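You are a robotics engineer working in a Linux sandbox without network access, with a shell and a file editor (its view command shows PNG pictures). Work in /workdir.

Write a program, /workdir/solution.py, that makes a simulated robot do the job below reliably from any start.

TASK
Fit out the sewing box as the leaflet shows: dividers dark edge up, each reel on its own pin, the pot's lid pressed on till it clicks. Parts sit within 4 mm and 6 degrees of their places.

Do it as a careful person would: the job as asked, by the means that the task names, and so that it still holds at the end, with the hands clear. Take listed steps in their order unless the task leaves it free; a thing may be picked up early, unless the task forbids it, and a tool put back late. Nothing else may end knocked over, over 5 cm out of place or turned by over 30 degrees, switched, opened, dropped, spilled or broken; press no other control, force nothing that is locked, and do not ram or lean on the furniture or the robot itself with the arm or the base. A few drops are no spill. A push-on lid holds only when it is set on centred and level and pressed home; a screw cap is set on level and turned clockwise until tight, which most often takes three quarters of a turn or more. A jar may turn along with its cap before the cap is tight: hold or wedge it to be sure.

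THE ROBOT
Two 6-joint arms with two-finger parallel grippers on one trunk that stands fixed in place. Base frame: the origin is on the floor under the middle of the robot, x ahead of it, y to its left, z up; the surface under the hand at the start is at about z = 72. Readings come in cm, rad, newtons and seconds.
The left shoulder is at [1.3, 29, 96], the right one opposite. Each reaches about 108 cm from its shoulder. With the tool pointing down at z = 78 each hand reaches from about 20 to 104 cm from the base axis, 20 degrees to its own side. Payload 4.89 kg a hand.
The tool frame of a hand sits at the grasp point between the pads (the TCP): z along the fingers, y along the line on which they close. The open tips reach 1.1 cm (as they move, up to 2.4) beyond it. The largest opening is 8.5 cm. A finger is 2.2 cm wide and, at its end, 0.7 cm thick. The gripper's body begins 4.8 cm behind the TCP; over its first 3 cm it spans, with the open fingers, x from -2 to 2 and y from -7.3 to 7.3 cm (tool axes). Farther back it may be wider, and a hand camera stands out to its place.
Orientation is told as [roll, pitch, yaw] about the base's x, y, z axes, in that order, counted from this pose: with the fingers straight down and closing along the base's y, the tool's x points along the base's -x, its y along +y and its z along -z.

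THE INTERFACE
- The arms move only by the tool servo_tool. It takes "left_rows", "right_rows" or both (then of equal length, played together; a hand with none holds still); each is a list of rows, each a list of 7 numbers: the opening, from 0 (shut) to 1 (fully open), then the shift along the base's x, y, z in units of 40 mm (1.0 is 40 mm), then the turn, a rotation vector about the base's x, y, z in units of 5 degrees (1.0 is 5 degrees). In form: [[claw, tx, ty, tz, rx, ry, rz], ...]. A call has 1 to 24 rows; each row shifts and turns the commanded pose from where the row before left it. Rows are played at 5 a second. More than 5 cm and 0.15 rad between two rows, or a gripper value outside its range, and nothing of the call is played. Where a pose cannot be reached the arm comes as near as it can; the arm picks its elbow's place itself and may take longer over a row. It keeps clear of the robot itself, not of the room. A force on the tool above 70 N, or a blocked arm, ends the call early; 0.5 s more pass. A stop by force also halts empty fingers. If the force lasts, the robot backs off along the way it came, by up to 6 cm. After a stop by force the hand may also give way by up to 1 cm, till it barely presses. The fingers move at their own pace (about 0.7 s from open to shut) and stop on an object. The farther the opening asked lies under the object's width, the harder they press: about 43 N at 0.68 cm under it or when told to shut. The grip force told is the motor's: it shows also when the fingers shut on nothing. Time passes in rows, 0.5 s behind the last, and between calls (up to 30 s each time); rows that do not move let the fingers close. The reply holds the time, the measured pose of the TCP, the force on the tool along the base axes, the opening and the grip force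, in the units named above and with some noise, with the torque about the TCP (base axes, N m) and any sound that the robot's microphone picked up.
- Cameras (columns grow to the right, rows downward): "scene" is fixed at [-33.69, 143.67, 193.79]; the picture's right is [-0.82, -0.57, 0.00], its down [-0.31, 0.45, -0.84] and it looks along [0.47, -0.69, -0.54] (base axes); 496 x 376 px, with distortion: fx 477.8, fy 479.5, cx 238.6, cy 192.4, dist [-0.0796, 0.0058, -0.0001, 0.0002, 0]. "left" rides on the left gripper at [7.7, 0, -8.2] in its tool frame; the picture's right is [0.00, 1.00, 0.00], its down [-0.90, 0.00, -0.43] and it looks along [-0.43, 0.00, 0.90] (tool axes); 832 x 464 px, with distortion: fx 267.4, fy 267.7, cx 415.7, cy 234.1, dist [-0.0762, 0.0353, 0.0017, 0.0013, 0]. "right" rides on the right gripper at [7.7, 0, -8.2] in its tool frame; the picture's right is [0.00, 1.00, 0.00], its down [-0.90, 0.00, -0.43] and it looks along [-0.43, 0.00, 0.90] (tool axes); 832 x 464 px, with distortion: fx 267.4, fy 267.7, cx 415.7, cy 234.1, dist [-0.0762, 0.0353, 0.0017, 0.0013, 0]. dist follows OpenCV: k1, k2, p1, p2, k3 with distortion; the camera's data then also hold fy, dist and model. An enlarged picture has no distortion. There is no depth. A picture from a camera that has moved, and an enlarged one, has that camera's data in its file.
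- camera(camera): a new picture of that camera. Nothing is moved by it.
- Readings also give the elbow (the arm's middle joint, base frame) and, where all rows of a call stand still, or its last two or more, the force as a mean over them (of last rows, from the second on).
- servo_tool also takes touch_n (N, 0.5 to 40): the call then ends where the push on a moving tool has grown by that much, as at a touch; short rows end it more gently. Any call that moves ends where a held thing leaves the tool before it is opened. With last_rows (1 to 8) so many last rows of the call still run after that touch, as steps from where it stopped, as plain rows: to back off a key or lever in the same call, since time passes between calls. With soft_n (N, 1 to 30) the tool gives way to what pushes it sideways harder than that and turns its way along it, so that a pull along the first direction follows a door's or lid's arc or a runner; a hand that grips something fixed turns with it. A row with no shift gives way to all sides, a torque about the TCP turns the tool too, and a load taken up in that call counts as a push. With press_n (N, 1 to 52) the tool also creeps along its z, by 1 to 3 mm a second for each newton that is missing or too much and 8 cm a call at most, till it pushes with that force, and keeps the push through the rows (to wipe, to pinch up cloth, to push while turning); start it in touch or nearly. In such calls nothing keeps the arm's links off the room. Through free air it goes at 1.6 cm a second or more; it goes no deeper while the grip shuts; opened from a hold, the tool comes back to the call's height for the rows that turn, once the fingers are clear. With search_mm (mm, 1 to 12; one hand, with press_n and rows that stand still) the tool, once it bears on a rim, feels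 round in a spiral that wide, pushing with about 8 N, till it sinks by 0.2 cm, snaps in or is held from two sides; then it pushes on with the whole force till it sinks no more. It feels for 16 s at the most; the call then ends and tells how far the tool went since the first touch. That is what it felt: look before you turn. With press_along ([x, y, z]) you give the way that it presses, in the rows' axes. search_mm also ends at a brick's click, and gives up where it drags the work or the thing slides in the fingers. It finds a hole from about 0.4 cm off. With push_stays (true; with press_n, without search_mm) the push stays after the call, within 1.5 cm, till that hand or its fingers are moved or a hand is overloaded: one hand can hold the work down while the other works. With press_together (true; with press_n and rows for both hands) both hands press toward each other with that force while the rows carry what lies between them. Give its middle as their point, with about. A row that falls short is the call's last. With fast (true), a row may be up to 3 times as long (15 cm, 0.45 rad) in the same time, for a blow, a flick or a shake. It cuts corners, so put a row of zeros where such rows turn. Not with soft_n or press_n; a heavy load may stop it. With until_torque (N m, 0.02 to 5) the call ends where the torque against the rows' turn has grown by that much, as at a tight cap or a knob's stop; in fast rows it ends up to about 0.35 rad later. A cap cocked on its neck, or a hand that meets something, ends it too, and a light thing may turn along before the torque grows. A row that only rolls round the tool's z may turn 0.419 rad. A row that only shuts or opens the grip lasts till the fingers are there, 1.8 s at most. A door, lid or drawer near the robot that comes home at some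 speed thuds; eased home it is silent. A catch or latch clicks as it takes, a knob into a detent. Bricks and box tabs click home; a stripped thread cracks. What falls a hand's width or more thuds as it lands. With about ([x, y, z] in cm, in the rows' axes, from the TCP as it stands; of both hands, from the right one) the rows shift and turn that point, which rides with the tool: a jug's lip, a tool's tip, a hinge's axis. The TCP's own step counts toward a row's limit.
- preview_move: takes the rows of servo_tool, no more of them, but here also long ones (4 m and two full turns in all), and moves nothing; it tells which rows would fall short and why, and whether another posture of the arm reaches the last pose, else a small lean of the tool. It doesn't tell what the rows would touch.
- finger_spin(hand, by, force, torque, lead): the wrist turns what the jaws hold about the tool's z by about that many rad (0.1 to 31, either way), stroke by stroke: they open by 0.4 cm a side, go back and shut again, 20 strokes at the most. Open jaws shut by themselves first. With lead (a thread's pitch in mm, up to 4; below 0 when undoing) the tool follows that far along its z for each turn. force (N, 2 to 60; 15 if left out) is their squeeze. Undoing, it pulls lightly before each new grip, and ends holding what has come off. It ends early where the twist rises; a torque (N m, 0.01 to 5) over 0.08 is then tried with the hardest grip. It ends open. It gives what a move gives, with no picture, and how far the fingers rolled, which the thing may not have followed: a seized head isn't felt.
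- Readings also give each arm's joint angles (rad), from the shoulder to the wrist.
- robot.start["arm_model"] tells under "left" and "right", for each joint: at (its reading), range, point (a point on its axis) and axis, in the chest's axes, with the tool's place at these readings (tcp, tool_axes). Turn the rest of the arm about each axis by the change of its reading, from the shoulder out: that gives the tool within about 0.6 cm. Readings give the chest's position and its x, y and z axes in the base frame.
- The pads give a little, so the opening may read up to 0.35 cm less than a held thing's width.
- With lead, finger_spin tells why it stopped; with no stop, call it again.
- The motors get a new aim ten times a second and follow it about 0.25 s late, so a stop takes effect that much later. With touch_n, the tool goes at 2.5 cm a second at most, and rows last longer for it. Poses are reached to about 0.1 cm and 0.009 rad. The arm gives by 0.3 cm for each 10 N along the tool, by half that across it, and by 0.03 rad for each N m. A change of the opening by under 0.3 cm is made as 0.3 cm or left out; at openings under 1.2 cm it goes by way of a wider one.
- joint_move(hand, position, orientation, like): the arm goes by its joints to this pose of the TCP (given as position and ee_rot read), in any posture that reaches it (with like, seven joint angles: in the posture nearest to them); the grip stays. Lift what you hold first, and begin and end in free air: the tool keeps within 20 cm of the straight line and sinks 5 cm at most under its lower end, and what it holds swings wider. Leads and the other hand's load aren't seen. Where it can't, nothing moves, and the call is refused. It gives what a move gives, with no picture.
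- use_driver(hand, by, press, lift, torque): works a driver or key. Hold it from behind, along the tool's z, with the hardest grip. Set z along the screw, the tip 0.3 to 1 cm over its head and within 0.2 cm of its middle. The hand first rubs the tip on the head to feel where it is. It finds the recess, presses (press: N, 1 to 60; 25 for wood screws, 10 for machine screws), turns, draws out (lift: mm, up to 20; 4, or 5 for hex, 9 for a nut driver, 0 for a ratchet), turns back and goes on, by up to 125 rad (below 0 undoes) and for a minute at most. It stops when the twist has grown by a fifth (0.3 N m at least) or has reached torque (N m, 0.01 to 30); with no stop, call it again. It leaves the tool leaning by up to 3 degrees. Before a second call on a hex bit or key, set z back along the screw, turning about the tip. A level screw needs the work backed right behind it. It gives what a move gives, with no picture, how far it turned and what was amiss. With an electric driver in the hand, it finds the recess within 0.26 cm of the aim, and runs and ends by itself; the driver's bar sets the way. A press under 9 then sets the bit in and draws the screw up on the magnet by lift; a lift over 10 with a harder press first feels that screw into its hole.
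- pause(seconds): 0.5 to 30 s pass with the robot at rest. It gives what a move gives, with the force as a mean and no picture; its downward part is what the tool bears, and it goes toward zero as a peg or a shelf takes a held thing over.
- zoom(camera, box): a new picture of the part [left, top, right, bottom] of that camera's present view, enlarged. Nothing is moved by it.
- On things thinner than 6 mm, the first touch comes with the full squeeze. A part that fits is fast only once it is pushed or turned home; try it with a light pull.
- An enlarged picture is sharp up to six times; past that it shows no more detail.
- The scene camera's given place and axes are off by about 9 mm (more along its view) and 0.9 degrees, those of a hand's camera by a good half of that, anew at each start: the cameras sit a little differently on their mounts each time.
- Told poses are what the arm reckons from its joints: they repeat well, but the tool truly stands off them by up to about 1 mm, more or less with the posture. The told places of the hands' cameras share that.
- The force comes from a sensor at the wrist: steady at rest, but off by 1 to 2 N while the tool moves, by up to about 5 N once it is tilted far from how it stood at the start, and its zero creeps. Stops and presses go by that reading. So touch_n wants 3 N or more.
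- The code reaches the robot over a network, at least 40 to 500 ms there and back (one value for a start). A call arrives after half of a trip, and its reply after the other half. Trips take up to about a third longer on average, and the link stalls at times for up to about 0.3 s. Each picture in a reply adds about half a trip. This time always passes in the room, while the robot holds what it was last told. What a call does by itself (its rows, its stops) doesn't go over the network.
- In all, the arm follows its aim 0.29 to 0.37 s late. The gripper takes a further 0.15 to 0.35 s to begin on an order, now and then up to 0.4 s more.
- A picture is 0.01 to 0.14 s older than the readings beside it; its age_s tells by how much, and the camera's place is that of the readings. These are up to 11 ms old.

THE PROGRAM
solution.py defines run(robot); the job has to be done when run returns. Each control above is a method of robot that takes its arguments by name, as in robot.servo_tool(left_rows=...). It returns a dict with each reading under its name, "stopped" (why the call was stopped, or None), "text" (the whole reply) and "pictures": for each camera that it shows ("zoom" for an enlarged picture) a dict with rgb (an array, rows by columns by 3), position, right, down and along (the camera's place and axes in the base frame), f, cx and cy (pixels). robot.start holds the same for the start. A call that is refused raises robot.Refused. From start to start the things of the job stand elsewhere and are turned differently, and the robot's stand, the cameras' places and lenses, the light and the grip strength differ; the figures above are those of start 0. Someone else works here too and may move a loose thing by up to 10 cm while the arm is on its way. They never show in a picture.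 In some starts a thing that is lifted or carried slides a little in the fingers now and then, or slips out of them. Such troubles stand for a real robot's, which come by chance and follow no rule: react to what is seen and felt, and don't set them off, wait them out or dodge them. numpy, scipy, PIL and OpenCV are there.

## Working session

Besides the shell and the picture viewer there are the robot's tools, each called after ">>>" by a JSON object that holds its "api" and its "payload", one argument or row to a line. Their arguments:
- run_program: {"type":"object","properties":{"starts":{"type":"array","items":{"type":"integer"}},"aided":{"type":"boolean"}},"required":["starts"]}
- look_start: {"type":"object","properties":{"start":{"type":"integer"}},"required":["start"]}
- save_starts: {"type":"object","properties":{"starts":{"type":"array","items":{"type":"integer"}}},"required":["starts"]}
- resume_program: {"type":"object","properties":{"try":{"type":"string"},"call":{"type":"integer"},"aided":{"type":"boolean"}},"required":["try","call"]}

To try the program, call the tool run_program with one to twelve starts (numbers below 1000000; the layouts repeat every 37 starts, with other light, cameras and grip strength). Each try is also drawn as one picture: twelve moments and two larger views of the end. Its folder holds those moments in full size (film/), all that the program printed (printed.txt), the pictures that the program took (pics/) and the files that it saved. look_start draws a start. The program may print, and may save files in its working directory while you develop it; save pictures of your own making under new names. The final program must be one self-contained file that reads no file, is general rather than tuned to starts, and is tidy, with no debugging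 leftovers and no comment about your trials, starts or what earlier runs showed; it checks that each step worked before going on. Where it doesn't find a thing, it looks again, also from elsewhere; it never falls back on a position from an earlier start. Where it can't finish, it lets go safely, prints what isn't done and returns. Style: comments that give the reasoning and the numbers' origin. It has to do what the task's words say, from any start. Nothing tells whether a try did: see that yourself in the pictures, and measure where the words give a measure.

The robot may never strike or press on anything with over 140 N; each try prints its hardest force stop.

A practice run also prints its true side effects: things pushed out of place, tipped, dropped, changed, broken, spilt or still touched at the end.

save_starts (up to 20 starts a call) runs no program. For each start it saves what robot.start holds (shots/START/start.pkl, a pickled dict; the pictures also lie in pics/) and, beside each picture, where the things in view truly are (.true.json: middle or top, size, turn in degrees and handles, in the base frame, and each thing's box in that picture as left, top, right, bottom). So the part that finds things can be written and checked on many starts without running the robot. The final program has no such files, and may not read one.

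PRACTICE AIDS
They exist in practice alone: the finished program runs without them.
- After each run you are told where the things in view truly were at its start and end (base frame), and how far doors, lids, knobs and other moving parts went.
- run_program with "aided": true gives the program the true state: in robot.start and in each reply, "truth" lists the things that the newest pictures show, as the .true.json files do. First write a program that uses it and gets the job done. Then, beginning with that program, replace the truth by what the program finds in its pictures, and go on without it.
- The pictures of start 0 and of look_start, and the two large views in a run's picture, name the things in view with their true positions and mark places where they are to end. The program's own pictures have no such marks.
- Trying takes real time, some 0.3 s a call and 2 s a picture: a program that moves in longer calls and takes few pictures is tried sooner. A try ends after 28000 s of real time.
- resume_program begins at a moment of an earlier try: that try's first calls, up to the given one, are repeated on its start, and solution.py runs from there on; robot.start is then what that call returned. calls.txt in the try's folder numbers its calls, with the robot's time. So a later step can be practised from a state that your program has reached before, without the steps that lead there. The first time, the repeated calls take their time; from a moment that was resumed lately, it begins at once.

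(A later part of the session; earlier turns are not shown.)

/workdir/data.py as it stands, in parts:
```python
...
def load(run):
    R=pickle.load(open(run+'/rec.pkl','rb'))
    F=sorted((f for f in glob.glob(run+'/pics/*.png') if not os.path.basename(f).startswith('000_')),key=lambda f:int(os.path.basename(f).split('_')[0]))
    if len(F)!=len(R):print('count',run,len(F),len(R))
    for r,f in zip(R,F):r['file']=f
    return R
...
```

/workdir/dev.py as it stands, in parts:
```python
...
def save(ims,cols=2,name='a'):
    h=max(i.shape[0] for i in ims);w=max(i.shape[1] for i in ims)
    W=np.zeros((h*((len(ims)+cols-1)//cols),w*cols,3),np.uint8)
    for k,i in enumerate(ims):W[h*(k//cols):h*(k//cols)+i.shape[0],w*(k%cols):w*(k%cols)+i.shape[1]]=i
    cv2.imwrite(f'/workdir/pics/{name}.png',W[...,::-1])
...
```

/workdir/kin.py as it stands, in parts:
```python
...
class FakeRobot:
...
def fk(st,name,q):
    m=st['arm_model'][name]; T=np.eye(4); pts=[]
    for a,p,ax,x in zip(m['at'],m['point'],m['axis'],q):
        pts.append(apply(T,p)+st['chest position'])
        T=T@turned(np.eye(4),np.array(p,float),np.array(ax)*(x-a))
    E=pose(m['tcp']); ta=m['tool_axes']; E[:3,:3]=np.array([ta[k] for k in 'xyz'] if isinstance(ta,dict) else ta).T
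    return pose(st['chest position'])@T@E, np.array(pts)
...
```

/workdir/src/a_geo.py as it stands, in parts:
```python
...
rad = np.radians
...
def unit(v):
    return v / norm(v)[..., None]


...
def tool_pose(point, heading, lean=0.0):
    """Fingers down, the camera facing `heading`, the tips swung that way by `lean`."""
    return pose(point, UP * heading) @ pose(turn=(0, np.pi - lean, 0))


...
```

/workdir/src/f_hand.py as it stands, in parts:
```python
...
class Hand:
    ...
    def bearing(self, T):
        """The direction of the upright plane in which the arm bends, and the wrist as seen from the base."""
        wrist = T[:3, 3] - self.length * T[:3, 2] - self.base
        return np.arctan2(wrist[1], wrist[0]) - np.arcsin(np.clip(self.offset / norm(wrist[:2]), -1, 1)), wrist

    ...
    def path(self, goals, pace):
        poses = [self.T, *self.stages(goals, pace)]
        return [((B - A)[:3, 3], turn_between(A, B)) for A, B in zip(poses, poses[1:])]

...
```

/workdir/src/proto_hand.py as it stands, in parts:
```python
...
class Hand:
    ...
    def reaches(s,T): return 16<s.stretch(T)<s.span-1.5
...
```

>>> {"api": "run_program", "payload": {
  "starts": [48,49,50,51,52,53,54,55,56,57,58,59]
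}}

```text
start 48: the program ran to its end; ended at 747 s after 422 calls; force stops 0; side effects: none; picture: runs/026_start48/film.png
truly, at the start (base frame, cm): sewing box middle [67.5, 0.9, 74.7], turned -89.0 degrees; long divider middle [66.8, 26.5, 73.9], turned -90.0 degrees; short divider middle [62.4, 26.5, 73.9], turned -90.0 degrees; long divider middle [75.6, 26.5, 73.9], turned -90.0 degrees; short divider middle [71.2, 26.5, 73.9], turned -90.0 degrees; red cotton reel middle [76.0, -30.5, 74.7], turned -90.0 degrees; orange cotton reel middle [69.5, -18.7, 74.7], turned -90.0 degrees; yellow cotton reel middle [76.0, -36.3, 74.7], turned -90.0 degrees; green cotton reel middle [76.0, -18.7, 74.7], turned -90.0 degrees; blue cotton reel middle [69.5, -24.5, 74.7], turned -90.0 degrees; purple cotton reel middle [76.0, -24.5, 74.7], turned -90.0 degrees; pincushion block middle [62.6, -20.5, 75.3], turned -90.0 degrees; button pot middle [62.6, -29.5, 74.6], turned -90.0 degrees; brass thimble middle [62.4, -36.3, 73.6], turned -90.0 degrees; button pot lid middle [69.3, -33.7, 73.1], turned -90.0 degrees; notions tray middle [69.0, -27.5, 72.8], turned -90.0 degrees
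truly, at the end (base frame, cm): sewing box middle [67.4, 1.1, 74.7], turned -89.0 degrees; long divider middle [64.7, 1.0, 74.4], turned -89.0 degrees; short divider middle [67.3, 4.5, 74.4], turned -179.0 degrees; long divider middle [70.1, 1.1, 74.4], turned -88.0 degrees; short divider middle [67.5, -2.4, 74.4], turned -179.0 degrees; red cotton reel middle [72.7, 8.2, 75.2], turned -90.0 degrees; orange cotton reel middle [72.8, 1.2, 75.2], turned -90.0 degrees; yellow cotton reel middle [73.0, -5.8, 75.2], turned -92.0 degrees; green cotton reel middle [67.3, 8.1, 75.2], turned -90.0 degrees; blue cotton reel middle [67.5, 1.0, 75.2], turned -90.0 degrees; purple cotton reel middle [67.7, -5.9, 75.2], turned -98.0 degrees; pincushion block middle [61.8, 7.9, 75.8], turned -89.0 degrees; button pot middle [62.1, 1.0, 75.1], turned -87.0 degrees; brass thimble middle [62.2, -6.1, 76.5], turned -90.0 degrees; button pot lid middle [62.1, 1.0, 76.9], turned -90.0 degrees
The sewing box is fitted out.

start 49: the program ran to its end; ended at 809 s after 453 calls; force stops 0; side effects: none; picture: runs/026_start49/film.png
truly, at the start (base frame, cm): sewing box middle [76.2, 0.8, 74.7], turned -89.0 degrees; long divider middle [76.8, 26.5, 73.9], turned -90.0 degrees; short divider middle [72.4, 26.5, 73.9], turned -90.0 degrees; long divider middle [85.6, 26.5, 73.9], turned -90.0 degrees; short divider middle [81.2, 26.5, 73.9], turned -90.0 degrees; red cotton reel middle [86.0, -30.5, 74.7], turned -90.0 degrees; orange cotton reel middle [79.5, -18.7, 74.7], turned -90.0 degrees; yellow cotton reel middle [86.0, -36.3, 74.7], turned -90.0 degrees; green cotton reel middle [86.0, -18.7, 74.7], turned -90.0 degrees; blue cotton reel middle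 [79.5, -24.5, 74.7], turned -90.0 degrees; purple cotton reel middle [86.0, -24.5, 74.7], turned -90.0 degrees; pincushion block middle [72.6, -20.5, 75.3], turned -90.0 degrees; button pot middle [72.6, -29.5, 74.6], turned -90.0 degrees; brass thimble middle [72.4, -36.3, 73.6], turned -90.0 degrees; button pot lid middle [79.3, -33.7, 73.1], turned -90.0 degrees; divider tray middle [79.0, 26.5, 72.8], turned -90.0 degrees
truly, at the end (base frame, cm): sewing box middle [76.1, 0.9, 74.7], turned -88.0 degrees; long divider middle [73.4, 0.9, 74.4], turned -88.0 degrees; short divider middle [76.0, 4.4, 74.4], turned -179.0 degrees; long divider middle [78.8, 1.0, 74.4], turned -88.0 degrees; short divider middle [76.1, -2.6, 74.4], turned -178.0 degrees; red cotton reel middle [81.3, 8.1, 75.2], turned -90.0 degrees; orange cotton reel middle [81.5, 1.1, 75.2], turned -89.0 degrees; yellow cotton reel middle [81.8, -5.9, 75.2], turned -90.0 degrees; green cotton reel middle [76.0, 7.9, 75.2], turned -90.0 degrees; blue cotton reel middle [76.1, 1.0, 75.2], turned -90.0 degrees; purple cotton reel middle [76.3, -6.1, 75.2], turned -90.0 degrees; pincushion block middle [70.5, 7.8, 75.8], turned -89.0 degrees; button pot middle [70.7, 0.8, 75.1], turned -89.0 degrees; brass thimble middle [71.0, -6.2, 76.5], turned -90.0 degrees; button pot lid middle [70.7, 0.8, 76.9], turned -91.0 degrees; muddy handkerchief middle [29.7, -73.2, 76.1], its own corners [[41.7, -65.2, 76.1], [22.4, -61.2, 76.1], [18.3, -80.7, 76.1], [37.6, -84.7, 76.1]], 100% lying open
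The sewing box is fitted out.

start 50: the program ran to its end; ended at 726 s after 401 calls; force stops 0; side effects: none; picture: runs/026_start50/film.png
truly, at the start (base frame, cm): sewing box middle [44.9, 51.9, 74.7], turned -44.0 degrees; long divider middle [25.1, 70.1, 73.9], turned -46.0 degrees; short divider middle [22.0, 67.0, 73.9], turned -46.0 degrees; long divider middle [31.4, 76.2, 73.9], turned -46.0 degrees; short divider middle [28.3, 73.2, 73.9], turned -46.0 degrees; red cotton reel middle [71.8, 35.7, 74.7], turned -45.0 degrees; orange cotton reel middle [58.8, 39.5, 74.7], turned -45.0 degrees; yellow cotton reel middle [75.9, 31.6, 74.7], turned -45.0 degrees; green cotton reel middle [63.4, 44.1, 74.7], turned -45.0 degrees; blue cotton reel middle [62.9, 35.4, 74.7], turned -45.0 degrees; purple cotton reel middle [67.5, 40.0, 74.7], turned -45.0 degrees; pincushion block middle [55.2, 33.3, 75.3], turned -45.0 degrees; button pot middle [61.6, 26.9, 74.6], turned -45.0 degrees; brass thimble middle [66.3, 22.0, 73.6], turned -45.0 degrees; button pot lid middle [69.3, 28.7, 73.1], turned -45.0 degrees; divider tray middle [26.7, 71.6, 72.8], turned -46.0 degrees
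truly, at the end (base frame, cm): sewing box middle [44.6, 51.9, 74.7], turned -44.0 degrees; long divider middle [42.7, 50.0, 74.4], turned -44.0 degrees; short divider middle [42.1, 54.3, 74.4], turned -134.0 degrees; long divider middle [46.5, 53.9, 74.4], turned -44.0 degrees; short divider middle [47.1, 49.5, 74.4], turned -134.0 degrees; red cotton reel middle [43.4, 60.7, 75.2], turned -45.0 degrees; orange cotton reel middle [48.4, 55.8, 75.2], turned -45.0 degrees; yellow cotton reel middle [53.4, 51.0, 75.2], turned -45.0 degrees; green cotton reel middle [39.6, 56.7, 75.2], turned -45.0 degrees; blue cotton reel middle [44.6, 51.9, 75.2], turned -46.0 degrees; purple cotton reel middle [49.7, 47.1, 75.2], turned -45.0 degrees; pincushion block middle [35.7, 52.9, 75.8], turned -44.0 degrees; button pot middle [40.8, 48.0, 75.1], turned -44.0 degrees; brass thimble middle [45.9, 43.2, 76.5], turned -45.0 degrees; button pot lid middle [40.8, 48.0, 76.9], turned -45.0 degrees; muddy handkerchief middle [62.2, -34.3, 76.1], its own corners [[65.0, -20.2, 76.1], [48.5, -31.0, 76.1], [59.3, -47.6, 76.1], [75.8, -36.8, 76.1]], 100% lying open
The sewing box is fitted out.

start 51: the program ran to its end; ended at 739 s after 421 calls; force stops 0; side effects: none; picture: runs/026_start51/film.png
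truly, at the start (base frame, cm): sewing box middle [72.6, 0.6, 74.7], turned -93.0 degrees; long divider middle [71.8, 26.5, 73.9], turned -90.0 degrees; short divider middle [67.4, 26.5, 73.9], turned -90.0 degrees; long divider middle [80.6, 26.5, 73.9], turned -90.0 degrees; short divider middle [76.2, 26.5, 73.9], turned -90.0 degrees; red cotton reel middle [81.0, -30.5, 74.7], turned -90.0 degrees; orange cotton reel middle [74.5, -18.7, 74.7], turned -90.0 degrees; yellow cotton reel middle [81.0, -36.3, 74.7], turned -90.0 degrees; green cotton reel middle [81.0, -18.7, 74.7], turned -90.0 degrees; blue cotton reel middle [74.5, -24.5, 74.7], turned -90.0 degrees; purple cotton reel middle [81.0, -24.5, 74.7], turned -90.0 degrees; pincushion block middle [67.6, -20.5, 75.3], turned -90.0 degrees; button pot middle [67.6, -29.5, 74.6], turned -90.0 degrees; brass thimble middle [67.4, -36.3, 73.6], turned -90.0 degrees; button pot lid middle [74.3, -33.7, 73.1], turned -90.0 degrees; divider tray middle [74.0, 26.5, 72.8], turned -90.0 degrees
truly, at the end (base frame, cm): sewing box middle [72.5, 0.7, 74.7], turned -93.0 degrees; long divider middle [69.8, 0.8, 74.4], turned -94.0 degrees; short divider middle [72.2, -2.8, 74.4], turned -3.0 degrees; long divider middle [75.1, 0.5, 74.4], turned -93.0 degrees; short divider middle [72.6, 4.2, 74.4], turned -4.0 degrees; red cotton reel middle [78.3, 7.3, 75.2], turned -90.0 degrees; orange cotton reel middle [77.9, 0.4, 75.2], turned -90.0 degrees; yellow cotton reel middle [77.4, -6.6, 75.2], turned -90.0 degrees; green cotton reel middle [73.0, 7.7, 75.2], turned -90.0 degrees; blue cotton reel middle [72.5, 0.7, 75.2], turned -89.0 degrees; purple cotton reel middle [72.0, -6.4, 75.2], turned -89.0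 degrees; pincushion block middle [67.5, 7.9, 75.8], turned -94.0 degrees; button pot middle [67.1, 1.0, 75.1], turned -90.0 degrees; brass thimble middle [66.6, -6.0, 76.5], turned -89.0 degrees; button pot lid middle [67.1, 1.0, 76.9], turned -88.0 degrees; muddy handkerchief middle [24.7, -73.2, 76.1], its own corners [[36.7, -65.2, 76.1], [17.4, -61.2, 76.1], [13.3, -80.7, 76.1], [32.6, -84.7, 76.1]], 100% lying open
The sewing box is fitted out.

start 52: the program ran to its end; ended at 707 s after 405 calls; force stops 0; side effects: none; picture: runs/026_start52/film.png
truly, at the start (base frame, cm): sewing box middle [44.5, 51.8, 74.7], turned -44.0 degrees; long divider middle [25.0, 69.5, 73.9], turned -45.0 degrees; short divider middle [21.8, 66.4, 73.9], turned -45.0 degrees; long divider middle [31.2, 75.7, 73.9], turned -45.0 degrees; short divider middle [28.1, 72.6, 73.9], turned -45.0 degrees; red cotton reel middle [71.8, 35.7, 74.7], turned -45.0 degrees; orange cotton reel middle [58.8, 39.5, 74.7], turned -45.0 degrees; yellow cotton reel middle [75.9, 31.6, 74.7], turned -45.0 degrees; green cotton reel middle [63.4, 44.1, 74.7], turned -45.0 degrees; blue cotton reel middle [62.9, 35.4, 74.7], turned -45.0 degrees; purple cotton reel middle [67.5, 40.0, 74.7], turned -45.0 degrees; pincushion block middle [55.2, 33.3, 75.3], turned -45.0 degrees; button pot middle [61.6, 26.9, 74.6], turned -45.0 degrees; brass thimble middle [66.3, 22.0, 73.6], turned -45.0 degrees; button pot lid middle [69.3, 28.7, 73.1], turned -45.0 degrees; divider tray middle [26.5, 71.1, 72.8], turned -45.0 degrees
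truly, at the end (base frame, cm): sewing box middle [44.5, 51.9, 74.7], turned -44.0 degrees; long divider middle [42.6, 50.0, 74.4], turned -44.0 degrees; short divider middle [41.9, 54.4, 74.4], turned -134.0 degrees; long divider middle [46.4, 53.8, 74.4], turned -44.0 degrees; short divider middle [47.0, 49.4, 74.4], turned -134.0 degrees; red cotton reel middle [43.3, 60.7, 75.2], turned -45.0 degrees; orange cotton reel middle [48.2, 55.8, 75.2], turned -46.0 degrees; yellow cotton reel middle [53.3, 50.9, 75.2], turned -45.0 degrees; green cotton reel middle [39.5, 56.8, 75.2], turned -45.0 degrees; blue cotton reel middle [44.5, 52.0, 75.2], turned -45.0 degrees; purple cotton reel middle [49.6, 47.1, 75.2], turned -45.0 degrees; pincushion block middle [35.7, 53.0, 75.8], turned -44.0 degrees; button pot middle [40.9, 48.1, 75.1], turned -43.0 degrees; brass thimble middle [45.8, 43.2, 76.5], turned -45.0 degrees; button pot lid middle [40.9, 48.1, 76.9], turned -45.0 degrees; sewing box leaflet middle [64.4, 70.9, 85.3], turned -45.0 degrees
The sewing box is fitted out.

start 53: the program ran to its end; ended at 681 s after 415 calls; force stops 0; side effects: none; picture: runs/026_start53/film.png
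truly, at the start (base frame, cm): sewing box middle [67.0, -10.5, 74.7], turned -90.0 degrees; long divider middle [66.8, 16.5, 73.9], turned -90.0 degrees; short divider middle [62.4, 16.5, 73.9], turned -90.0 degrees; long divider middle [75.6, 16.5, 73.9], turned -90.0 degrees; short divider middle [71.2, 16.5, 73.9], turned -90.0 degrees; red cotton reel middle [76.0, -40.5, 74.7], turned -90.0 degrees; orange cotton reel middle [69.5, -28.7, 74.7], turned -90.0 degrees; yellow cotton reel middle [76.0, -46.3, 74.7], turned -90.0 degrees; green cotton reel middle [76.0, -28.7, 74.7], turned -90.0 degrees; blue cotton reel middle [69.5, -34.5, 74.7], turned -90.0 degrees; purple cotton reel middle [76.0, -34.5, 74.7], turned -90.0 degrees; pincushion block middle [62.6, -30.5, 75.3], turned -90.0 degrees; button pot middle [62.6, -39.5, 74.6], turned -90.0 degrees; brass thimble middle [62.4, -46.3, 73.6], turned -90.0 degrees; button pot lid middle [69.3, -43.7, 73.1], turned -90.0 degrees; notions tray middle [69.0, -37.5, 72.8], turned -90.0 degrees
truly, at the end (base frame, cm): sewing box middle [66.9, -10.4, 74.7], turned -90.0 degrees; long divider middle [64.2, -10.4, 74.4], turned -90.0 degrees; short divider middle [66.9, -14.0, 74.4], turned 180.0 degrees; long divider middle [69.6, -10.4, 74.4], turned -90.0 degrees; short divider middle [66.9, -7.0, 74.4], turned 0.0 degrees; red cotton reel middle [72.4, -3.4, 75.2], turned -90.0 degrees; orange cotton reel middle [72.3, -10.5, 75.2], turned -90.0 degrees; yellow cotton reel middle [72.3, -17.4, 75.2], turned -90.0 degrees; green cotton reel middle [67.0, -3.4, 75.2], turned -91.0 degrees; blue cotton reel middle [67.0, -10.4, 75.2], turned -90.0 degrees; purple cotton reel middle [67.0, -17.4,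 75.2], turned -90.0 degrees; pincushion block middle [61.6, -3.4, 75.8], turned -90.0 degrees; button pot middle [61.6, -10.3, 75.1], turned -87.0 degrees; brass thimble middle [61.5, -17.4, 76.5], turned -90.0 degrees; button pot lid middle [61.6, -10.3, 76.9], turned -89.0 degrees; notions tray middle [69.0, -37.5, 72.8], turned -90.0 degrees
The sewing box is fitted out.

start 54: the program ran to its end; ended at 757 s after 408 calls; force stops 0; side effects: none; picture: runs/026_start54/film.png
truly, at the start (base frame, cm): sewing box middle [77.0, -5.5, 74.7], turned -90.0 degrees; long divider middle [76.8, 21.5, 73.9], turned -90.0 degrees; short divider middle [72.4, 21.5, 73.9], turned -90.0 degrees; long divider middle [85.6, 21.5, 73.9], turned -90.0 degrees; short divider middle [81.2, 21.5, 73.9], turned -90.0 degrees; red cotton reel middle [86.0, -35.5, 74.7], turned -90.0 degrees; orange cotton reel middle [79.5, -23.7, 74.7], turned -90.0 degrees; yellow cotton reel middle [86.0, -41.3, 74.7], turned -90.0 degrees; green cotton reel middle [86.0, -23.7, 74.7], turned -90.0 degrees; blue cotton reel middle [79.5, -29.5, 74.7], turned -90.0 degrees; purple cotton reel middle [86.0, -29.5, 74.7], turned -90.0 degrees; pincushion block middle [72.6, -25.5, 75.3], turned -90.0 degrees; button pot middle [72.6, -34.5, 74.6], turned -90.0 degrees; brass thimble middle [72.4, -41.3, 73.6], turned -90.0 degrees; button pot lid middle [79.3, -38.7, 73.1], turned -90.0 degrees; divider tray middle [79.0, 21.5, 72.8], turned -90.0 degrees
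truly, at the end (base frame, cm): sewing box middle [76.9, -5.4, 74.7], turned -90.0 degrees; long divider middle [74.2, -5.4, 74.4], turned -90.0 degrees; short divider middle [76.9, -1.9, 74.4], turned -180.0 degrees; long divider middle [79.6, -5.4, 74.4], turned -90.0 degrees; short divider middle [76.9, -8.9, 74.4], turned -179.0 degrees; red cotton reel middle [82.3, 1.7, 75.2], turned -90.0 degrees; orange cotton reel middle [82.4, -5.3, 75.2], turned -90.0 degrees; yellow cotton reel middle [82.4, -12.3, 75.2], turned -90.0 degrees; green cotton reel middle [76.9, 1.6, 75.2], turned -90.0 degrees; blue cotton reel middle [77.0, -5.4, 75.2], turned -89.0 degrees; purple cotton reel middle [77.0, -12.4, 75.2], turned -90.0 degrees; pincushion block middle [71.5, 1.6, 75.8], turned -90.0 degrees; button pot middle [71.7, -5.4, 75.1], turned -87.0 degrees; brass thimble middle [71.6, -12.4, 76.5], turned -90.0 degrees; button pot lid middle [71.7, -5.4, 76.9], turned -90.0 degrees
The sewing box is fitted out.

start 55: the program ran to its end; ended at 791 s after 422 calls; force stops 0; side effects: none; picture: runs/026_start55/film.png
truly, at the start (base frame, cm): sewing box middle [50.5, -44.2, 74.7], turned -135.0 degrees; long divider middle [69.5, -25.0, 73.9], turned -135.0 degrees; short divider middle [66.4, -21.9, 73.9], turned -135.0 degrees; long divider middle [75.7, -31.2, 73.9], turned -135.0 degrees; short divider middle [72.6, -28.1, 73.9], turned -135.0 degrees; red cotton reel middle [35.7, -71.8, 74.7], turned -135.0 degrees; orange cotton reel middle [39.4, -58.8, 74.7], turned -135.0 degrees; yellow cotton reel middle [31.6, -75.9, 74.7], turned -135.0 degrees; green cotton reel middle [44.0, -63.4, 74.7], turned -135.0 degrees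; blue cotton reel middle [35.3, -62.9, 74.7], turned -135.0 degrees; purple cotton reel middle [39.9, -67.5, 74.7], turned -135.0 degrees; pincushion block middle [33.3, -55.2, 75.3], turned -135.0 degrees; button pot middle [26.9, -61.6, 74.6], turned -135.0 degrees; brass thimble middle [22.0, -66.3, 73.6], turned -135.0 degrees; button pot lid middle [28.7, -69.3, 73.1], turned -135.0 degrees; notions tray middle [32.9, -64.7, 72.8], turned -135.0 degrees
truly, at the end (base frame, cm): sewing box middle [50.7, -44.0, 74.7], turned -135.0 degrees; long divider middle [48.8, -42.1, 74.4], turned -135.0 degrees; short divider middle [53.1, -41.5, 74.4], turned -45.0 degrees; long divider middle [52.6, -45.9, 74.4], turned -135.0 degrees; short divider middle [48.1, -46.5, 74.4], turned 135.0 degrees; red cotton reel middle [59.4, -43.0, 75.2], turned -135.0 degrees; orange cotton reel middle [54.5, -47.9, 75.2], turned -135.0 degrees; yellow cotton reel middle [49.6, -52.8, 75.2], turned -135.0 degrees; green cotton reel middle [55.7, -39.1, 75.2], turned -135.0 degrees; blue cotton reel middle [50.7, -44.0, 75.2], turned -124.0 degrees; purple cotton reel middle [45.8, -49.0, 75.2], turned -135.0 degrees; pincushion block middle [51.8, -35.3, 75.8], turned -135.0 degrees; button pot middle [46.9, -40.1, 75.1], turned -135.0 degrees; brass thimble middle [41.8, -45.1, 76.5], turned -135.0 degrees; button pot lid middle [46.9, -40.1, 76.9], turned -135.0 degrees; notions tray middle [32.9, -64.7, 72.8], turned -135.0 degrees
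front long divider: it slipped out of the fingers
The sewing box is fitted out.

start 56: the program ran to its end; ended at 730 s after 417 calls; force stops 0; side effects: none; picture: runs/026_start56/film.png
truly, at the start (base frame, cm): sewing box middle [72.0, -5.5, 74.7], turned -90.0 degrees; long divider middle [72.5, 22.0, 73.9], turned -91.0 degrees; short divider middle [68.1, 22.1, 73.9], turned -91.0 degrees; long divider middle [81.3, 21.8, 73.9], turned -91.0 degrees; short divider middle [76.9, 21.9, 73.9], turned -91.0 degrees; red cotton reel middle [81.0, -35.5, 74.7], turned -90.0 degrees; orange cotton reel middle [74.5, -23.7, 74.7], turned -90.0 degrees; yellow cotton reel middle [81.0, -41.3, 74.7], turned -90.0 degrees; green cotton reel middle [81.0, -23.7, 74.7], turned -90.0 degrees; blue cotton reel middle [74.5, -29.5, 74.7], turned -90.0 degrees; purple cotton reel middle [81.0, -29.5, 74.7], turned -90.0 degrees; pincushion block middle [67.6, -25.5, 75.3], turned -90.0 degrees; button pot middle [67.6, -34.5, 74.6], turned -90.0 degrees; brass thimble middle [67.4, -41.3, 73.6], turned -90.0 degrees; button pot lid middle [74.3, -38.7, 73.1], turned -90.0 degrees; notions tray middle [74.0, -32.5, 72.8], turned -90.0 degrees
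truly, at the end (base frame, cm): sewing box middle [71.8, -5.4, 74.7], turned -90.0 degrees; long divider middle [69.1, -5.4, 74.4], turned -90.0 degrees; short divider middle [71.8, -1.9, 74.4], turned 180.0 degrees; long divider middle [74.5, -5.4, 74.4], turned -90.0 degrees; short divider middle [71.8, -8.9, 74.4], turned 180.0 degrees; red cotton reel middle [77.3, 1.6, 75.2], turned -90.0 degrees; orange cotton reel middle [77.3, -5.5, 75.2], turned -90.0 degrees; yellow cotton reel middle [77.3, -12.4, 75.2], turned -90.0 degrees; green cotton reel middle [71.9, 1.7, 75.2], turned -90.0 degrees; blue cotton reel middle [71.9, -5.4, 75.2], turned -90.0 degrees; purple cotton reel middle [71.9, -12.4, 75.2], turned -90.0 degrees; pincushion block middle [66.5, 1.7, 75.8], turned -90.0 degrees; button pot middle [66.5, -5.4, 75.1], turned -88.0 degrees; brass thimble middle [66.4, -12.4, 76.5], turned -90.0 degrees; button pot lid middle [66.5, -5.4, 76.9], turned -90.0 degrees
green reel: it is no longer where it was
The sewing box is fitted out.

start 57: the program ran to its end; ended at 691 s after 418 calls; force stops 0; side effects: none; picture: runs/026_start57/film.png
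truly, at the start (base frame, cm): sewing box middle [72.6, -10.4, 74.7], turned -92.0 degrees; long divider middle [71.8, 16.5, 73.9], turned -90.0 degrees; short divider middle [67.4, 16.5, 73.9], turned -90.0 degrees; long divider middle [80.6, 16.5, 73.9], turned -90.0 degrees; short divider middle [76.2, 16.5, 73.9], turned -90.0 degrees; red cotton reel middle [81.0, -40.5, 74.7], turned -90.0 degrees; orange cotton reel middle [74.5, -28.7, 74.7], turned -90.0 degrees; yellow cotton reel middle [81.0, -46.3, 74.7], turned -90.0 degrees; green cotton reel middle [81.0, -28.7, 74.7], turned -90.0 degrees; blue cotton reel middle [74.5, -34.5, 74.7], turned -90.0 degrees; purple cotton reel middle [81.0, -34.5, 74.7], turned -90.0 degrees; pincushion block middle [67.6, -30.5, 75.3], turned -90.0 degrees; button pot middle [67.6, -39.5, 74.6], turned -90.0 degrees; brass thimble middle [67.4, -46.3, 73.6], turned -90.0 degrees; button pot lid middle [74.3, -43.7, 73.1], turned -90.0 degrees; divider tray middle [74.0, 16.5, 72.8], turned -90.0 degrees
truly, at the end (base frame, cm): sewing box middle [72.4, -10.0, 74.7], turned -91.0 degrees; long divider middle [69.7, -10.0, 74.4], turned -91.0 degrees; short divider middle [72.5, -6.5, 74.4], turned -1.0 degrees; long divider middle [75.1, -10.1, 74.4], turned -91.0 degrees; short divider middle [72.3, -13.6, 74.4], turned -1.0 degrees; red cotton reel middle [78.1, -3.2, 75.2], turned -90.0 degrees; orange cotton reel middle [77.9, -10.2, 75.2], turned -90.0 degrees; yellow cotton reel middle [77.7, -17.2, 75.2], turned -90.0 degrees; green cotton reel middle [72.6, -3.0, 75.2], turned -90.0 degrees; blue cotton reel middle [72.5, -10.0, 75.2], turned -90.0 degrees; purple cotton reel middle [72.3, -17.1, 75.2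], turned -90.0 degrees; pincushion block middle [67.3, -3.0, 75.8], turned -91.0 degrees; button pot middle [67.1, -9.9, 75.1], turned -90.0 degrees; brass thimble middle [66.9, -17.0, 76.5], turned -90.0 degrees; button pot lid middle [67.1, -9.9, 76.9], turned -90.0 degrees
The sewing box is fitted out.

start 58: the program ran to its end; ended at 725 s after 433 calls; force stops 0; side effects: none; picture: runs/026_start58/film.png
truly, at the start (base frame, cm): sewing box middle [55.3, -47.8, 74.7], turned -137.0 degrees; long divider middle [73.0, -28.5, 73.9], turned -135.0 degrees; short divider middle [69.9, -25.4, 73.9], turned -135.0 degrees; long divider middle [79.3, -34.7, 73.9], turned -135.0 degrees; short divider middle [76.2, -31.6, 73.9], turned -135.0 degrees; red cotton reel middle [39.2, -75.3, 74.7], turned -135.0 degrees; orange cotton reel middle [43.0, -62.4, 74.7], turned -135.0 degrees; yellow cotton reel middle [35.1, -79.4, 74.7], turned -135.0 degrees; green cotton reel middle [47.6, -67.0, 74.7], turned -135.0 degrees; blue cotton reel middle [38.9, -66.5, 74.7], turned -135.0 degrees; purple cotton reel middle [43.5, -71.1, 74.7], turned -135.0 degrees; pincushion block middle [36.8, -58.8, 75.3], turned -135.0 degrees; button pot middle [30.5, -65.1, 74.6], turned -135.0 degrees; brass thimble middle [25.5, -69.8, 73.6], turned -135.0 degrees; button pot lid middle [32.2, -72.8, 73.1], turned -135.0 degrees; notions tray middle [36.4, -68.2, 72.8], turned -135.0 degrees
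truly, at the end (base frame, cm): sewing box middle [55.4, -47.7, 74.7], turned -137.0 degrees; long divider middle [53.5, -45.7, 74.4], turned -137.0 degrees; short divider middle [57.9, -45.3, 74.4], turned -47.0 degrees; long divider middle [57.2, -49.7, 74.4], turned -137.0 degrees; short divider middle [52.8, -50.1, 74.4], turned -47.0 degrees; red cotton reel middle [64.2, -46.9, 75.2], turned -135.0 degrees; orange cotton reel middle [59.2, -51.7, 75.2], turned -135.0 degrees; yellow cotton reel middle [54.0, -56.5, 75.2], turned -135.0 degrees; green cotton reel middle [60.5, -43.0, 75.2], turned -136.0 degrees; blue cotton reel middle [55.4, -47.8, 75.2], turned -135.0 degrees; purple cotton reel middle [50.3, -52.5, 75.2], turned -135.0 degrees; pincushion block middle [56.8, -39.0, 75.8], turned -137.0 degrees; button pot middle [51.7, -43.9, 75.1], turned -144.0 degrees; brass thimble middle [46.6, -48.7, 76.5], turned -135.0 degrees; button pot lid middle [51.7, -43.9, 76.9], turned -135.0 degrees; notions tray middle [36.4, -68.2, 72.8], turned -135.0 degrees
green reel: it is no longer where it was
The sewing box is fitted out.

start 59: the program ran to its end; ended at 1015 s after 514 calls; force stops 0; side effects: none; picture: runs/026_start59/film.png
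truly, at the start (base frame, cm): sewing box middle [77.0, -10.5, 74.7], turned -90.0 degrees; long divider middle [76.8, 16.5, 73.9], turned -90.0 degrees; short divider middle [72.4, 16.5, 73.9], turned -90.0 degrees; long divider middle [85.6, 16.5, 73.9], turned -90.0 degrees; short divider middle [81.2, 16.5, 73.9], turned -90.0 degrees; red cotton reel middle [86.0, -40.5, 74.7], turned -90.0 degrees; orange cotton reel middle [79.5, -28.7, 74.7], turned -90.0 degrees; yellow cotton reel middle [86.0, -46.3, 74.7], turned -90.0 degrees; green cotton reel middle [86.0, -28.7, 74.7], turned -90.0 degrees; blue cotton reel middle [79.5, -34.5, 74.7], turned -90.0 degrees; purple cotton reel middle [86.0, -34.5, 74.7], turned -90.0 degrees; pincushion block middle [72.6, -30.5, 75.3], turned -90.0 degrees; button pot middle [72.6, -39.5, 74.6], turned -90.0 degrees; brass thimble middle [72.4, -46.3, 73.6], turned -90.0 degrees; button pot lid middle [79.3, -43.7, 73.1], turned -90.0 degrees; notions tray middle [79.0, -37.5, 72.8], turned -90.0 degrees
truly, at the end (base frame, cm): sewing box middle [76.8, -10.2, 74.7], turned -90.0 degrees; long divider middle [74.1, -10.2, 74.4], turned -90.0 degrees; short divider middle [76.8, -13.7, 74.4], turned 0.0 degrees; long divider middle [79.5, -10.2, 74.4], turned -90.0 degrees; short divider middle [76.8, -6.7, 74.4], turned 180.0 degrees; red cotton reel middle [82.2, -3.2, 75.2], turned -90.0 degrees; orange cotton reel middle [82.2, -10.3, 75.2], turned -90.0 degrees; yellow cotton reel middle [82.3, -17.2, 75.2], turned -98.0 degrees; green cotton reel middle [76.8, -3.3, 75.2], turned -90.0 degrees; blue cotton reel middle [76.8, -10.3, 75.2], turned -94.0 degrees; purple cotton reel middle [76.9, -17.3,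 75.2], turned -90.0 degrees; pincushion block middle [71.3, -3.3, 75.8], turned -90.0 degrees; button pot middle [71.4, -10.3, 75.1], turned -55.0 degrees; brass thimble middle [71.5, -17.3, 76.5], turned -90.0 degrees; button pot lid middle [71.4, -10.3, 76.9], turned -90.0 degrees
right short divider: it slipped out of the fingers
The sewing box is fitted out.
```

```bash
cd /workdir && ls runs/026_start59 runs/026_start59/film; ls runs/026_start59/pics | wc -l; cat kin.py; sed -n 90,99p runs/025_start9/calls.txt | cut -c1-400; grep -n "calibrated" runs/025_start9/log.txt | cut -c1-220; cat data.py
```

```text
runs/026_start59:
calls.txt
film
film.png
pics
printed.txt
solution.py

runs/026_start59/film:
00_0s.png
01_33s.png
02_74s.png
03_109s.png
04_154s.png
05_223s.png
06_347s.png
07_484s.png
08_638s.png
09_752s.png
10_881s.png
11_1015s.png
234
from dev import *
import pickle
class FakeRobot:
    def __init__(s,n): s.start=pickle.load(open(f'/workdir/shots/{n}/start.pkl','rb')); s.Refused=KeyError
def fk(st,name,q):
    m=st['arm_model'][name]; T=np.eye(4); pts=[]
    for a,p,ax,x in zip(m['at'],m['point'],m['axis'],q):
        pts.append(apply(T,p)+st['chest position'])
        T=T@turned(np.eye(4),np.array(p,float),np.array(ax)*(x-a))
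    E=pose(m['tcp']); ta=m['tool_axes']; E[:3,:3]=np.array([ta[k] for k in 'xyz'] if isinstance(ta,dict) else ta).T
    return pose(st['chest position'])@T@E, np.array(pts)
def ik(st,name,q,T):
    f=lambda q:(lambda X: np.r_[(X-T)[:3,3]/30,turn_between(X,T)])(fk(st,name,q)[0])
    r=least_squares(f,q); return r.x, r.cost
def follow(h,st,q,goals,pace=3,show=True):
    T=h.T
    for s,t in h.path(goals,pace):
        T=shifted(turned(T,T[:3,3],t),s); q,c=ik(st,h.name,q,T)
        if show: print(T[:3,3].round(0),np.delete(q,2).round(2),'%.4f'%c,fk(st,h.name,q)[1][4].round(0),h.reaches(T))
    h.T=T; return q
90 213.5 s servo_tool
91 213.5 s preview_move
92 217.7 s servo_tool
93 220.0 s servo_tool
94 223.0 s servo_tool
95 225.7 s servo_tool
96 226.3 s servo_tool
97 227.9 s servo_tool
98 230.2 s servo_tool
99 230.3 s preview_move
22:   41 c22     calibrated left [0.47 0.25 0.09][-0.2 -0.4 -0.2] box [67.67 -9.46 71.99][  0.    0.  -90.4] [1.   0.99 1.  ]
40:   74 c38     calibrated right [-0.76  0.05  0.53][0.6 1.  0.2] box [67.64 -9.45 72.  ][  0.    0.  -90.5] [1.   0.98 0.99]
import pickle,glob,json,numpy as np,cv2,os
def load(run):
    R=pickle.load(open(run+'/rec.pkl','rb'))
    F=sorted((f for f in glob.glob(run+'/pics/*.png') if not os.path.basename(f).startswith('000_')),key=lambda f:int(os.path.basename(f).split('_')[0]))
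    if len(F)!=len(R):print('count',run,len(F),len(R))
    for r,f in zip(R,F):r['file']=f
    return R
def rgb(r):return cv2.imread(r['file'])[...,::-1].copy()
```

View /workdir/runs/026_start59/film.png

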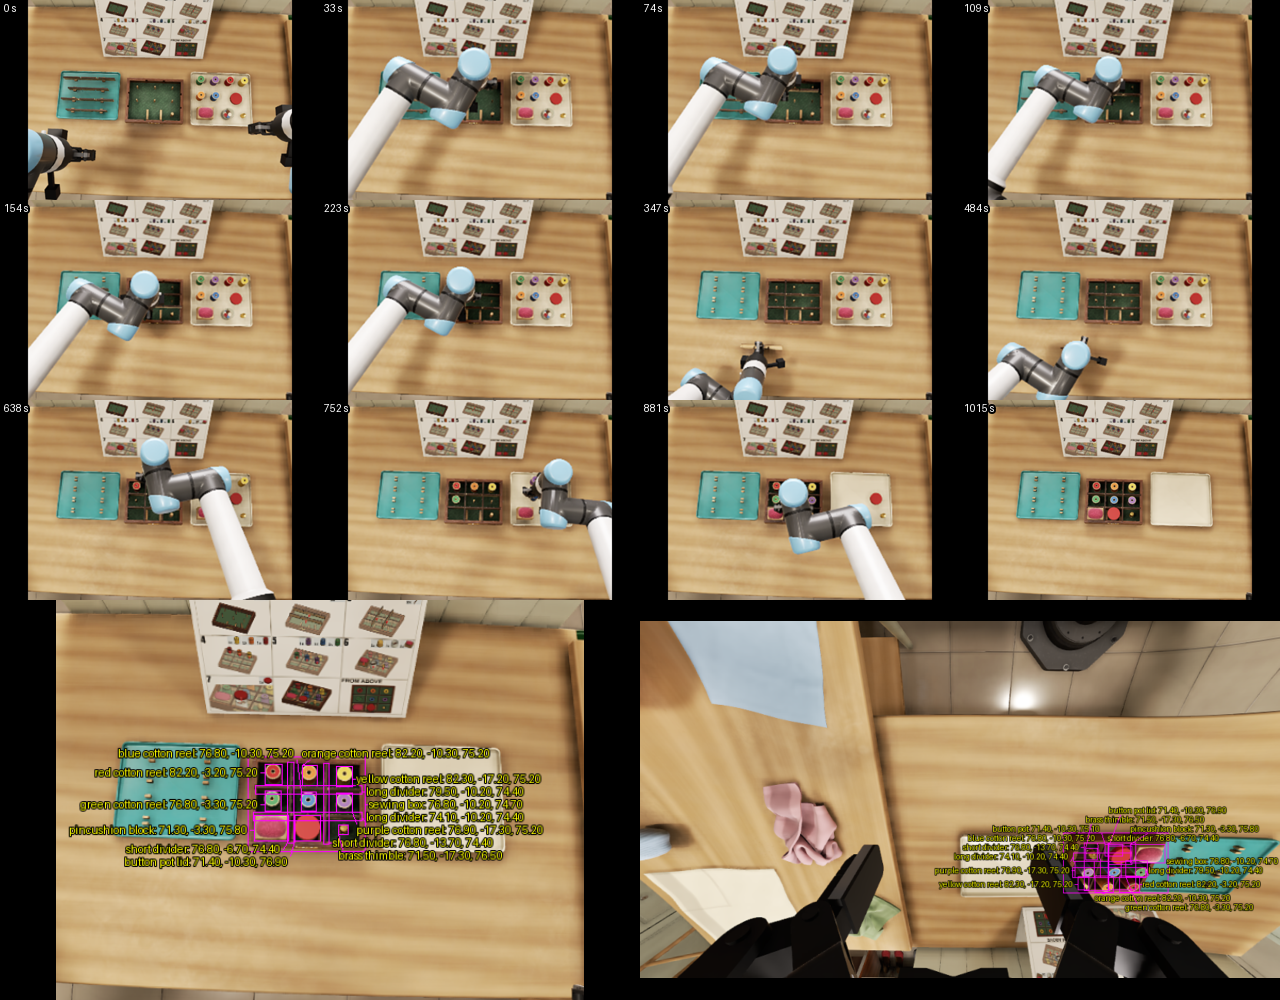

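View /workdir/runs/025_start9/film.png

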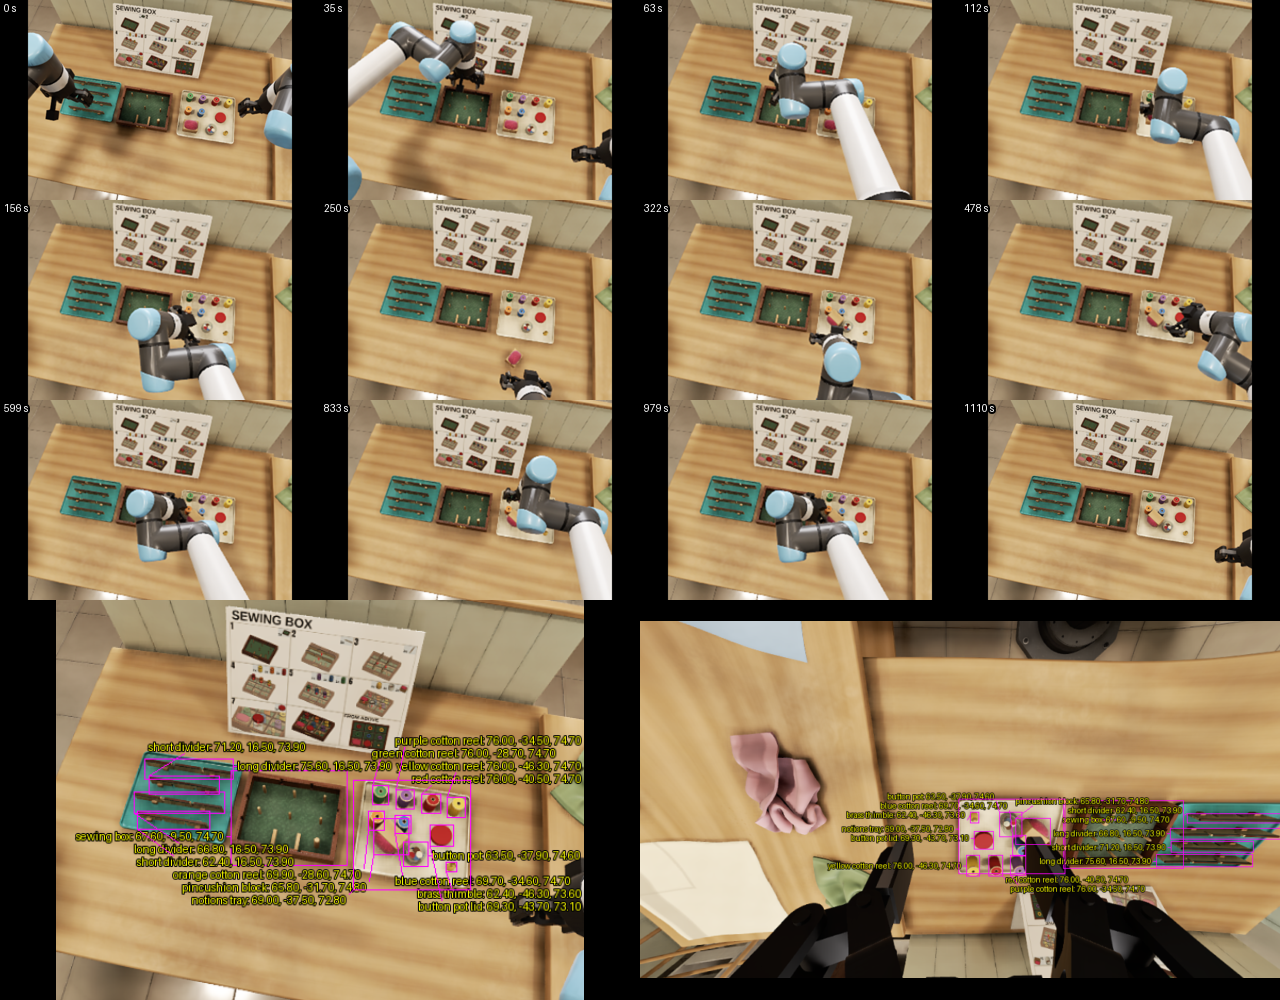

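```bash
cd /workdir && ls shots | head -50 | tr '\n' ' '; cat > k2.py <<'E'
from kin import *
n=9 if os.path.exists('shots/9/start.pkl') else 0
R=FakeRobot(n);h=Hand(R,'right');st=R.start
print(h.length,h.knuckle,h.offset,h.base)
T=tool_pose((49.3,-33.6,72+4.14),rad(59.5),rad(65))
b,w=h.bearing(T);side=np.array([-np.sin(b),np.cos(b),0]);k=unit(np.cross(T[:3,2],side))
print('wrist2',h.base+w,'wrist1',h.base+w-h.knuckle*k,'forearm end',h.base+w-h.knuckle*k-h.offset*side,h.reaches(T))
for n in range(37):
    for f in glob.glob(f'shots/{n}/pics/*scene*.true.json')[:1]:
        t=json.load(open(f));t=t if isinstance(t,list) else t.get('things',t)
        if n in(9,0):print(n,[(x['name'],x.get('centre')) for x in t if not any(k in x['name'] for k in('reel','divider','pot','thimble','pincushion'))])
E
python k2.py
```

```text
0 1 10 11 12 13 14 15 16 17 18 19 2 20 21 22 23 24 25 26 27 28 29 3 30 31 32 33 34 35 36 4 5 6 7 8 9 24.206622 9.994066000000005 13.399960000000002 [  5.99 -41.99  96.  ]
wrist2 [ 38.165 -52.503  86.37 ] wrist1 [ 31.221 -46.378  90.13 ] forearm end [ 22.357 -56.427  90.13 ] True
0 [('sewing box', [68.0, -9.8, 74.7]), ('notions tray', [69.0, -37.5, 72.8])]
9 [('sewing box', [67.6, -9.5, 74.7]), ('notions tray', [69.0, -37.5, 72.8])]
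```

```bash
cd /workdir && cp solution.py final_026.py && cat > solution.py <<'E'
import numpy as np
def run(robot):
    r=robot.start
    print(r['right_position'],r['right_ee_rot'],r['right_joint angles'],r['right_elbow'],r['right_wrist_force'])
    claw=4.0/8.52
    print(robot.preview_move(right_rows=[[claw,0,0,-0.03,0,0,0]]*22)['text'][:600])
    robot.camera(camera='scene')
    for k in range(12):
        r=robot.servo_tool(right_rows=[[claw,0,0,-0.03,0,0,0],[claw,0,0,0,0,0,0],[claw,0,0,0,0,0,0]])
        print(k,r['right_position'],r['right_joint angles'],r['right_wrist_force'],r['right_wrist_torque'],r['stopped'])
        if r['stopped']: print(r['text'][:900]);break
    robot.camera(camera='scene')
    robot.camera(camera='left')
E
```

```text
(no output)
```

>>> {"api": "resume_program", "payload": {
  "try": "025_start9",
  "call": 94
}}

```text
start 9: the program ran to its end; ended at 235 s after 12 calls; force stops 1, the hardest at 70 N; side effects: sewbox cushion is still touched; picture: runs/027_start9/film.png
truly, at the start (base frame, cm): sewing box middle [67.6, -9.5, 74.7], turned -90.0 degrees; long divider middle [66.8, 16.5, 73.9], turned -90.0 degrees; short divider middle [62.4, 16.5, 73.9], turned -90.0 degrees; long divider middle [75.6, 16.5, 73.9], turned -90.0 degrees; short divider middle [71.2, 16.5, 73.9], turned -90.0 degrees; red cotton reel middle [76.0, -40.5, 74.7], turned -90.0 degrees; orange cotton reel middle [69.5, -28.7, 74.7], turned -90.0 degrees; yellow cotton reel middle [76.0, -46.3, 74.7], turned -90.0 degrees; green cotton reel middle [76.0, -28.7, 74.7], turned -90.0 degrees; blue cotton reel middle [69.5, -34.5, 74.7], turned -90.0 degrees; purple cotton reel middle [76.0, -34.5, 74.7], turned -90.0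 degrees; pincushion block middle [62.6, -30.5, 75.3], turned -90.0 degrees; button pot middle [62.6, -39.5, 74.6], turned -90.0 degrees; brass thimble middle [62.4, -46.3, 73.6], turned -90.0 degrees; button pot lid middle [69.3, -43.7, 73.1], turned -90.0 degrees; notions tray middle [69.0, -37.5, 72.8], turned -90.0 degrees
truly, at the end (base frame, cm): sewing box middle [67.6, -9.5, 74.7], turned -90.0 degrees; long divider middle [66.8, 16.5, 73.9], turned -90.0 degrees; short divider middle [62.4, 16.5, 73.9], turned -90.0 degrees; long divider middle [75.6, 16.5, 73.9], turned -90.0 degrees; short divider middle [71.2, 16.5, 73.9], turned -90.0 degrees; red cotton reel middle [76.0, -40.5, 74.7], turned -90.0 degrees; orange cotton reel middle [69.5, -28.7, 74.7], turned -90.0 degrees; yellow cotton reel middle [76.0, -46.3, 74.7], turned -90.0 degrees; green cotton reel middle [76.0, -28.7, 74.7], turned -90.0 degrees; blue cotton reel middle [69.5, -34.5, 74.7], turned -90.0 degrees; purple cotton reel middle [76.0, -34.5, 74.7], turned -90.0 degrees; pincushion block middle [49.3, -33.6, 75.0], turned -30.0 degrees; button pot middle [63.4, -37.7, 74.6], turned -84.0 degrees; brass thimble middle [62.4, -46.3, 73.6], turned -90.0 degrees; button pot lid middle [69.3, -43.7, 73.1], turned -90.0 degrees; notions tray middle [69.0, -37.5, 72.8], turned -90.0 degrees
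[48.8, -34.37, 77.1] [0.009, -1.132, 1.035] [-0.75, 0.613, 0.0, 2.594, 2.766, 0.489, -2.058] [24.38, -58.21, 130.78] [4.3, -0.3, -0.8]
every row is in reach
0 [48.8, -34.35, 76.95] [-0.75, 0.62, 0.0, 2.594, 2.772, 0.489, -2.058] [4.2, -0.7, -0.7] [0.05, 0.19, 0.56] None
1 [48.8, -34.38, 76.88] [-0.75, 0.623, 0.0, 2.594, 2.775, 0.489, -2.058] [4.3, -0.3, -1.1] [0.07, 0.16, 0.54] None
2 [48.79, -34.36, 76.74] [-0.75, 0.628, 0.0, 2.592, 2.78, 0.487, -2.058] [4.4, -0.2, -0.8] [0.03, 0.2, 0.54] None
3 [48.8, -34.41, 76.6] [-0.752, 0.635, 0.0, 2.59, 2.784, 0.489, -2.059] [4.4, -0.2, -0.9] [0.03, 0.18, 0.54] None
4 [48.81, -34.43, 76.45] [-0.752, 0.641, 0.0, 2.59, 2.787, 0.489, -2.059] [4.6, -0.5, -1.1] [0.07, 0.18, 0.58] None
5 [48.81, -34.41, 76.38] [-0.752, 0.646, 0.0, 2.588, 2.793, 0.489, -2.059] [4.9, 0.1, -0.7] [0.01, 0.22, 0.58] None
6 [48.79, -34.39, 76.28] [-0.75, 0.649, 0.0, 2.59, 2.8, 0.49, -2.056] [4.9, 0.2, -1.0] [0.04, 0.2, 0.58] None
7 [48.74, -34.64, 76.21] [-0.752, 0.646, 0.0, 2.597, 2.833, 0.504, -2.028] [4.9, -0.2, 0.9] [-0.08, 0.29, 0.59] stopped in row 3 (right hand): the force on the tool passed its limit at 70 N (the readings are from after the stop); the commanded pose is now the measured one
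time: 234.3
left_position: [45.99, 49.92, 107.99]
left_ee_rot: [-0.002, 0.0, 0.003]
left_wrist_force: [0.8, -1.0, -0.5]
left_mean force: [-0.25, -0.11, 0.09]
left_wrist_torque: [0.11, 0.05, -0.02]
left_opening: 8.51
left_gripper_force: 0.0
left_joint angles: [-0.534, -0.248, 0.0, 1.948, 1.698, 1.569, -0.531]
left_elbow: [-2.62, 36.1, 137.19]
right_position: [48.74, -34.64, 76.21]
right_ee_rot: [0.007, -1.112, 1.026]
right_wrist_force: [4.9, -0.2, 0.9]
right_mean force: [3.18, -0.64, 3.84]
right_wrist_torque: [-0.08, 0.29, 0.59]
right_opening: 6.21
right_gripper_force: 42.9
right_joint angles: [-0.752, 0.646, 0.0, 2.597, 2.833, 0.504, -2.028]
right_elbow: [25.1, -59.0, 130.01]
right joints allow a turn about the tool's z of: [5.061, -0.873]
chest position: [0.03, -0.02, 96.0]
chest axes: [[1.0, 0.0, -0.0004], [0.0, 1.0, 0.0003], [0.0004, -0.0003, 1.0]]
stops so far: 1, the hardest at 70 N
```

```bash
cd /workdir && cp final_026.py solution.py && ls runs/027_start9/pics runs/027_start9/film && cat > k3.py <<'E'
from kin import *
R=FakeRobot(9);st=R.start
T,p=fk(st,'right',[-0.75, 0.649, 0.0, 2.59, 2.8, 0.49, -2.056]);print(T,p)
F=sorted(glob.glob('runs/027_start9/pics/*.png'))
ims=[cv2.imread(f)[...,::-1] for f in F[-2:]]
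save([cv2.resize(i,None,fx=900/i.shape[1],fy=900/i.shape[1]) for i in ims])
E
python k3.py
```

```text
runs/027_start9/film:
00_0s.png
01_11s.png
02_30s.png
03_41s.png
04_63s.png
05_74s.png
06_107s.png
07_119s.png
08_156s.png
09_188s.png
10_223s.png
11_235s.png

runs/027_start9/pics:
121_scene.json
121_scene.png
130_scene.json
130_scene.png
131_left.json
131_left.png
[[ -0.217  -0.864   0.455  48.771]
 [ -0.366   0.504   0.782 -34.338]
 [ -0.905   0.003  -0.426  76.286]
 [  0.      0.      0.      1.   ]] [[  5.99  -41.99   96.   ]
 [ 15.402 -31.891  96.   ]
 [ 15.402 -31.891  96.   ]
 [ 25.264 -58.99  129.86 ]
 [ 22.47  -56.394  90.85 ]
 [ 31.135 -47.099  90.847]
 [ 42.309 -45.44   82.339]]
```

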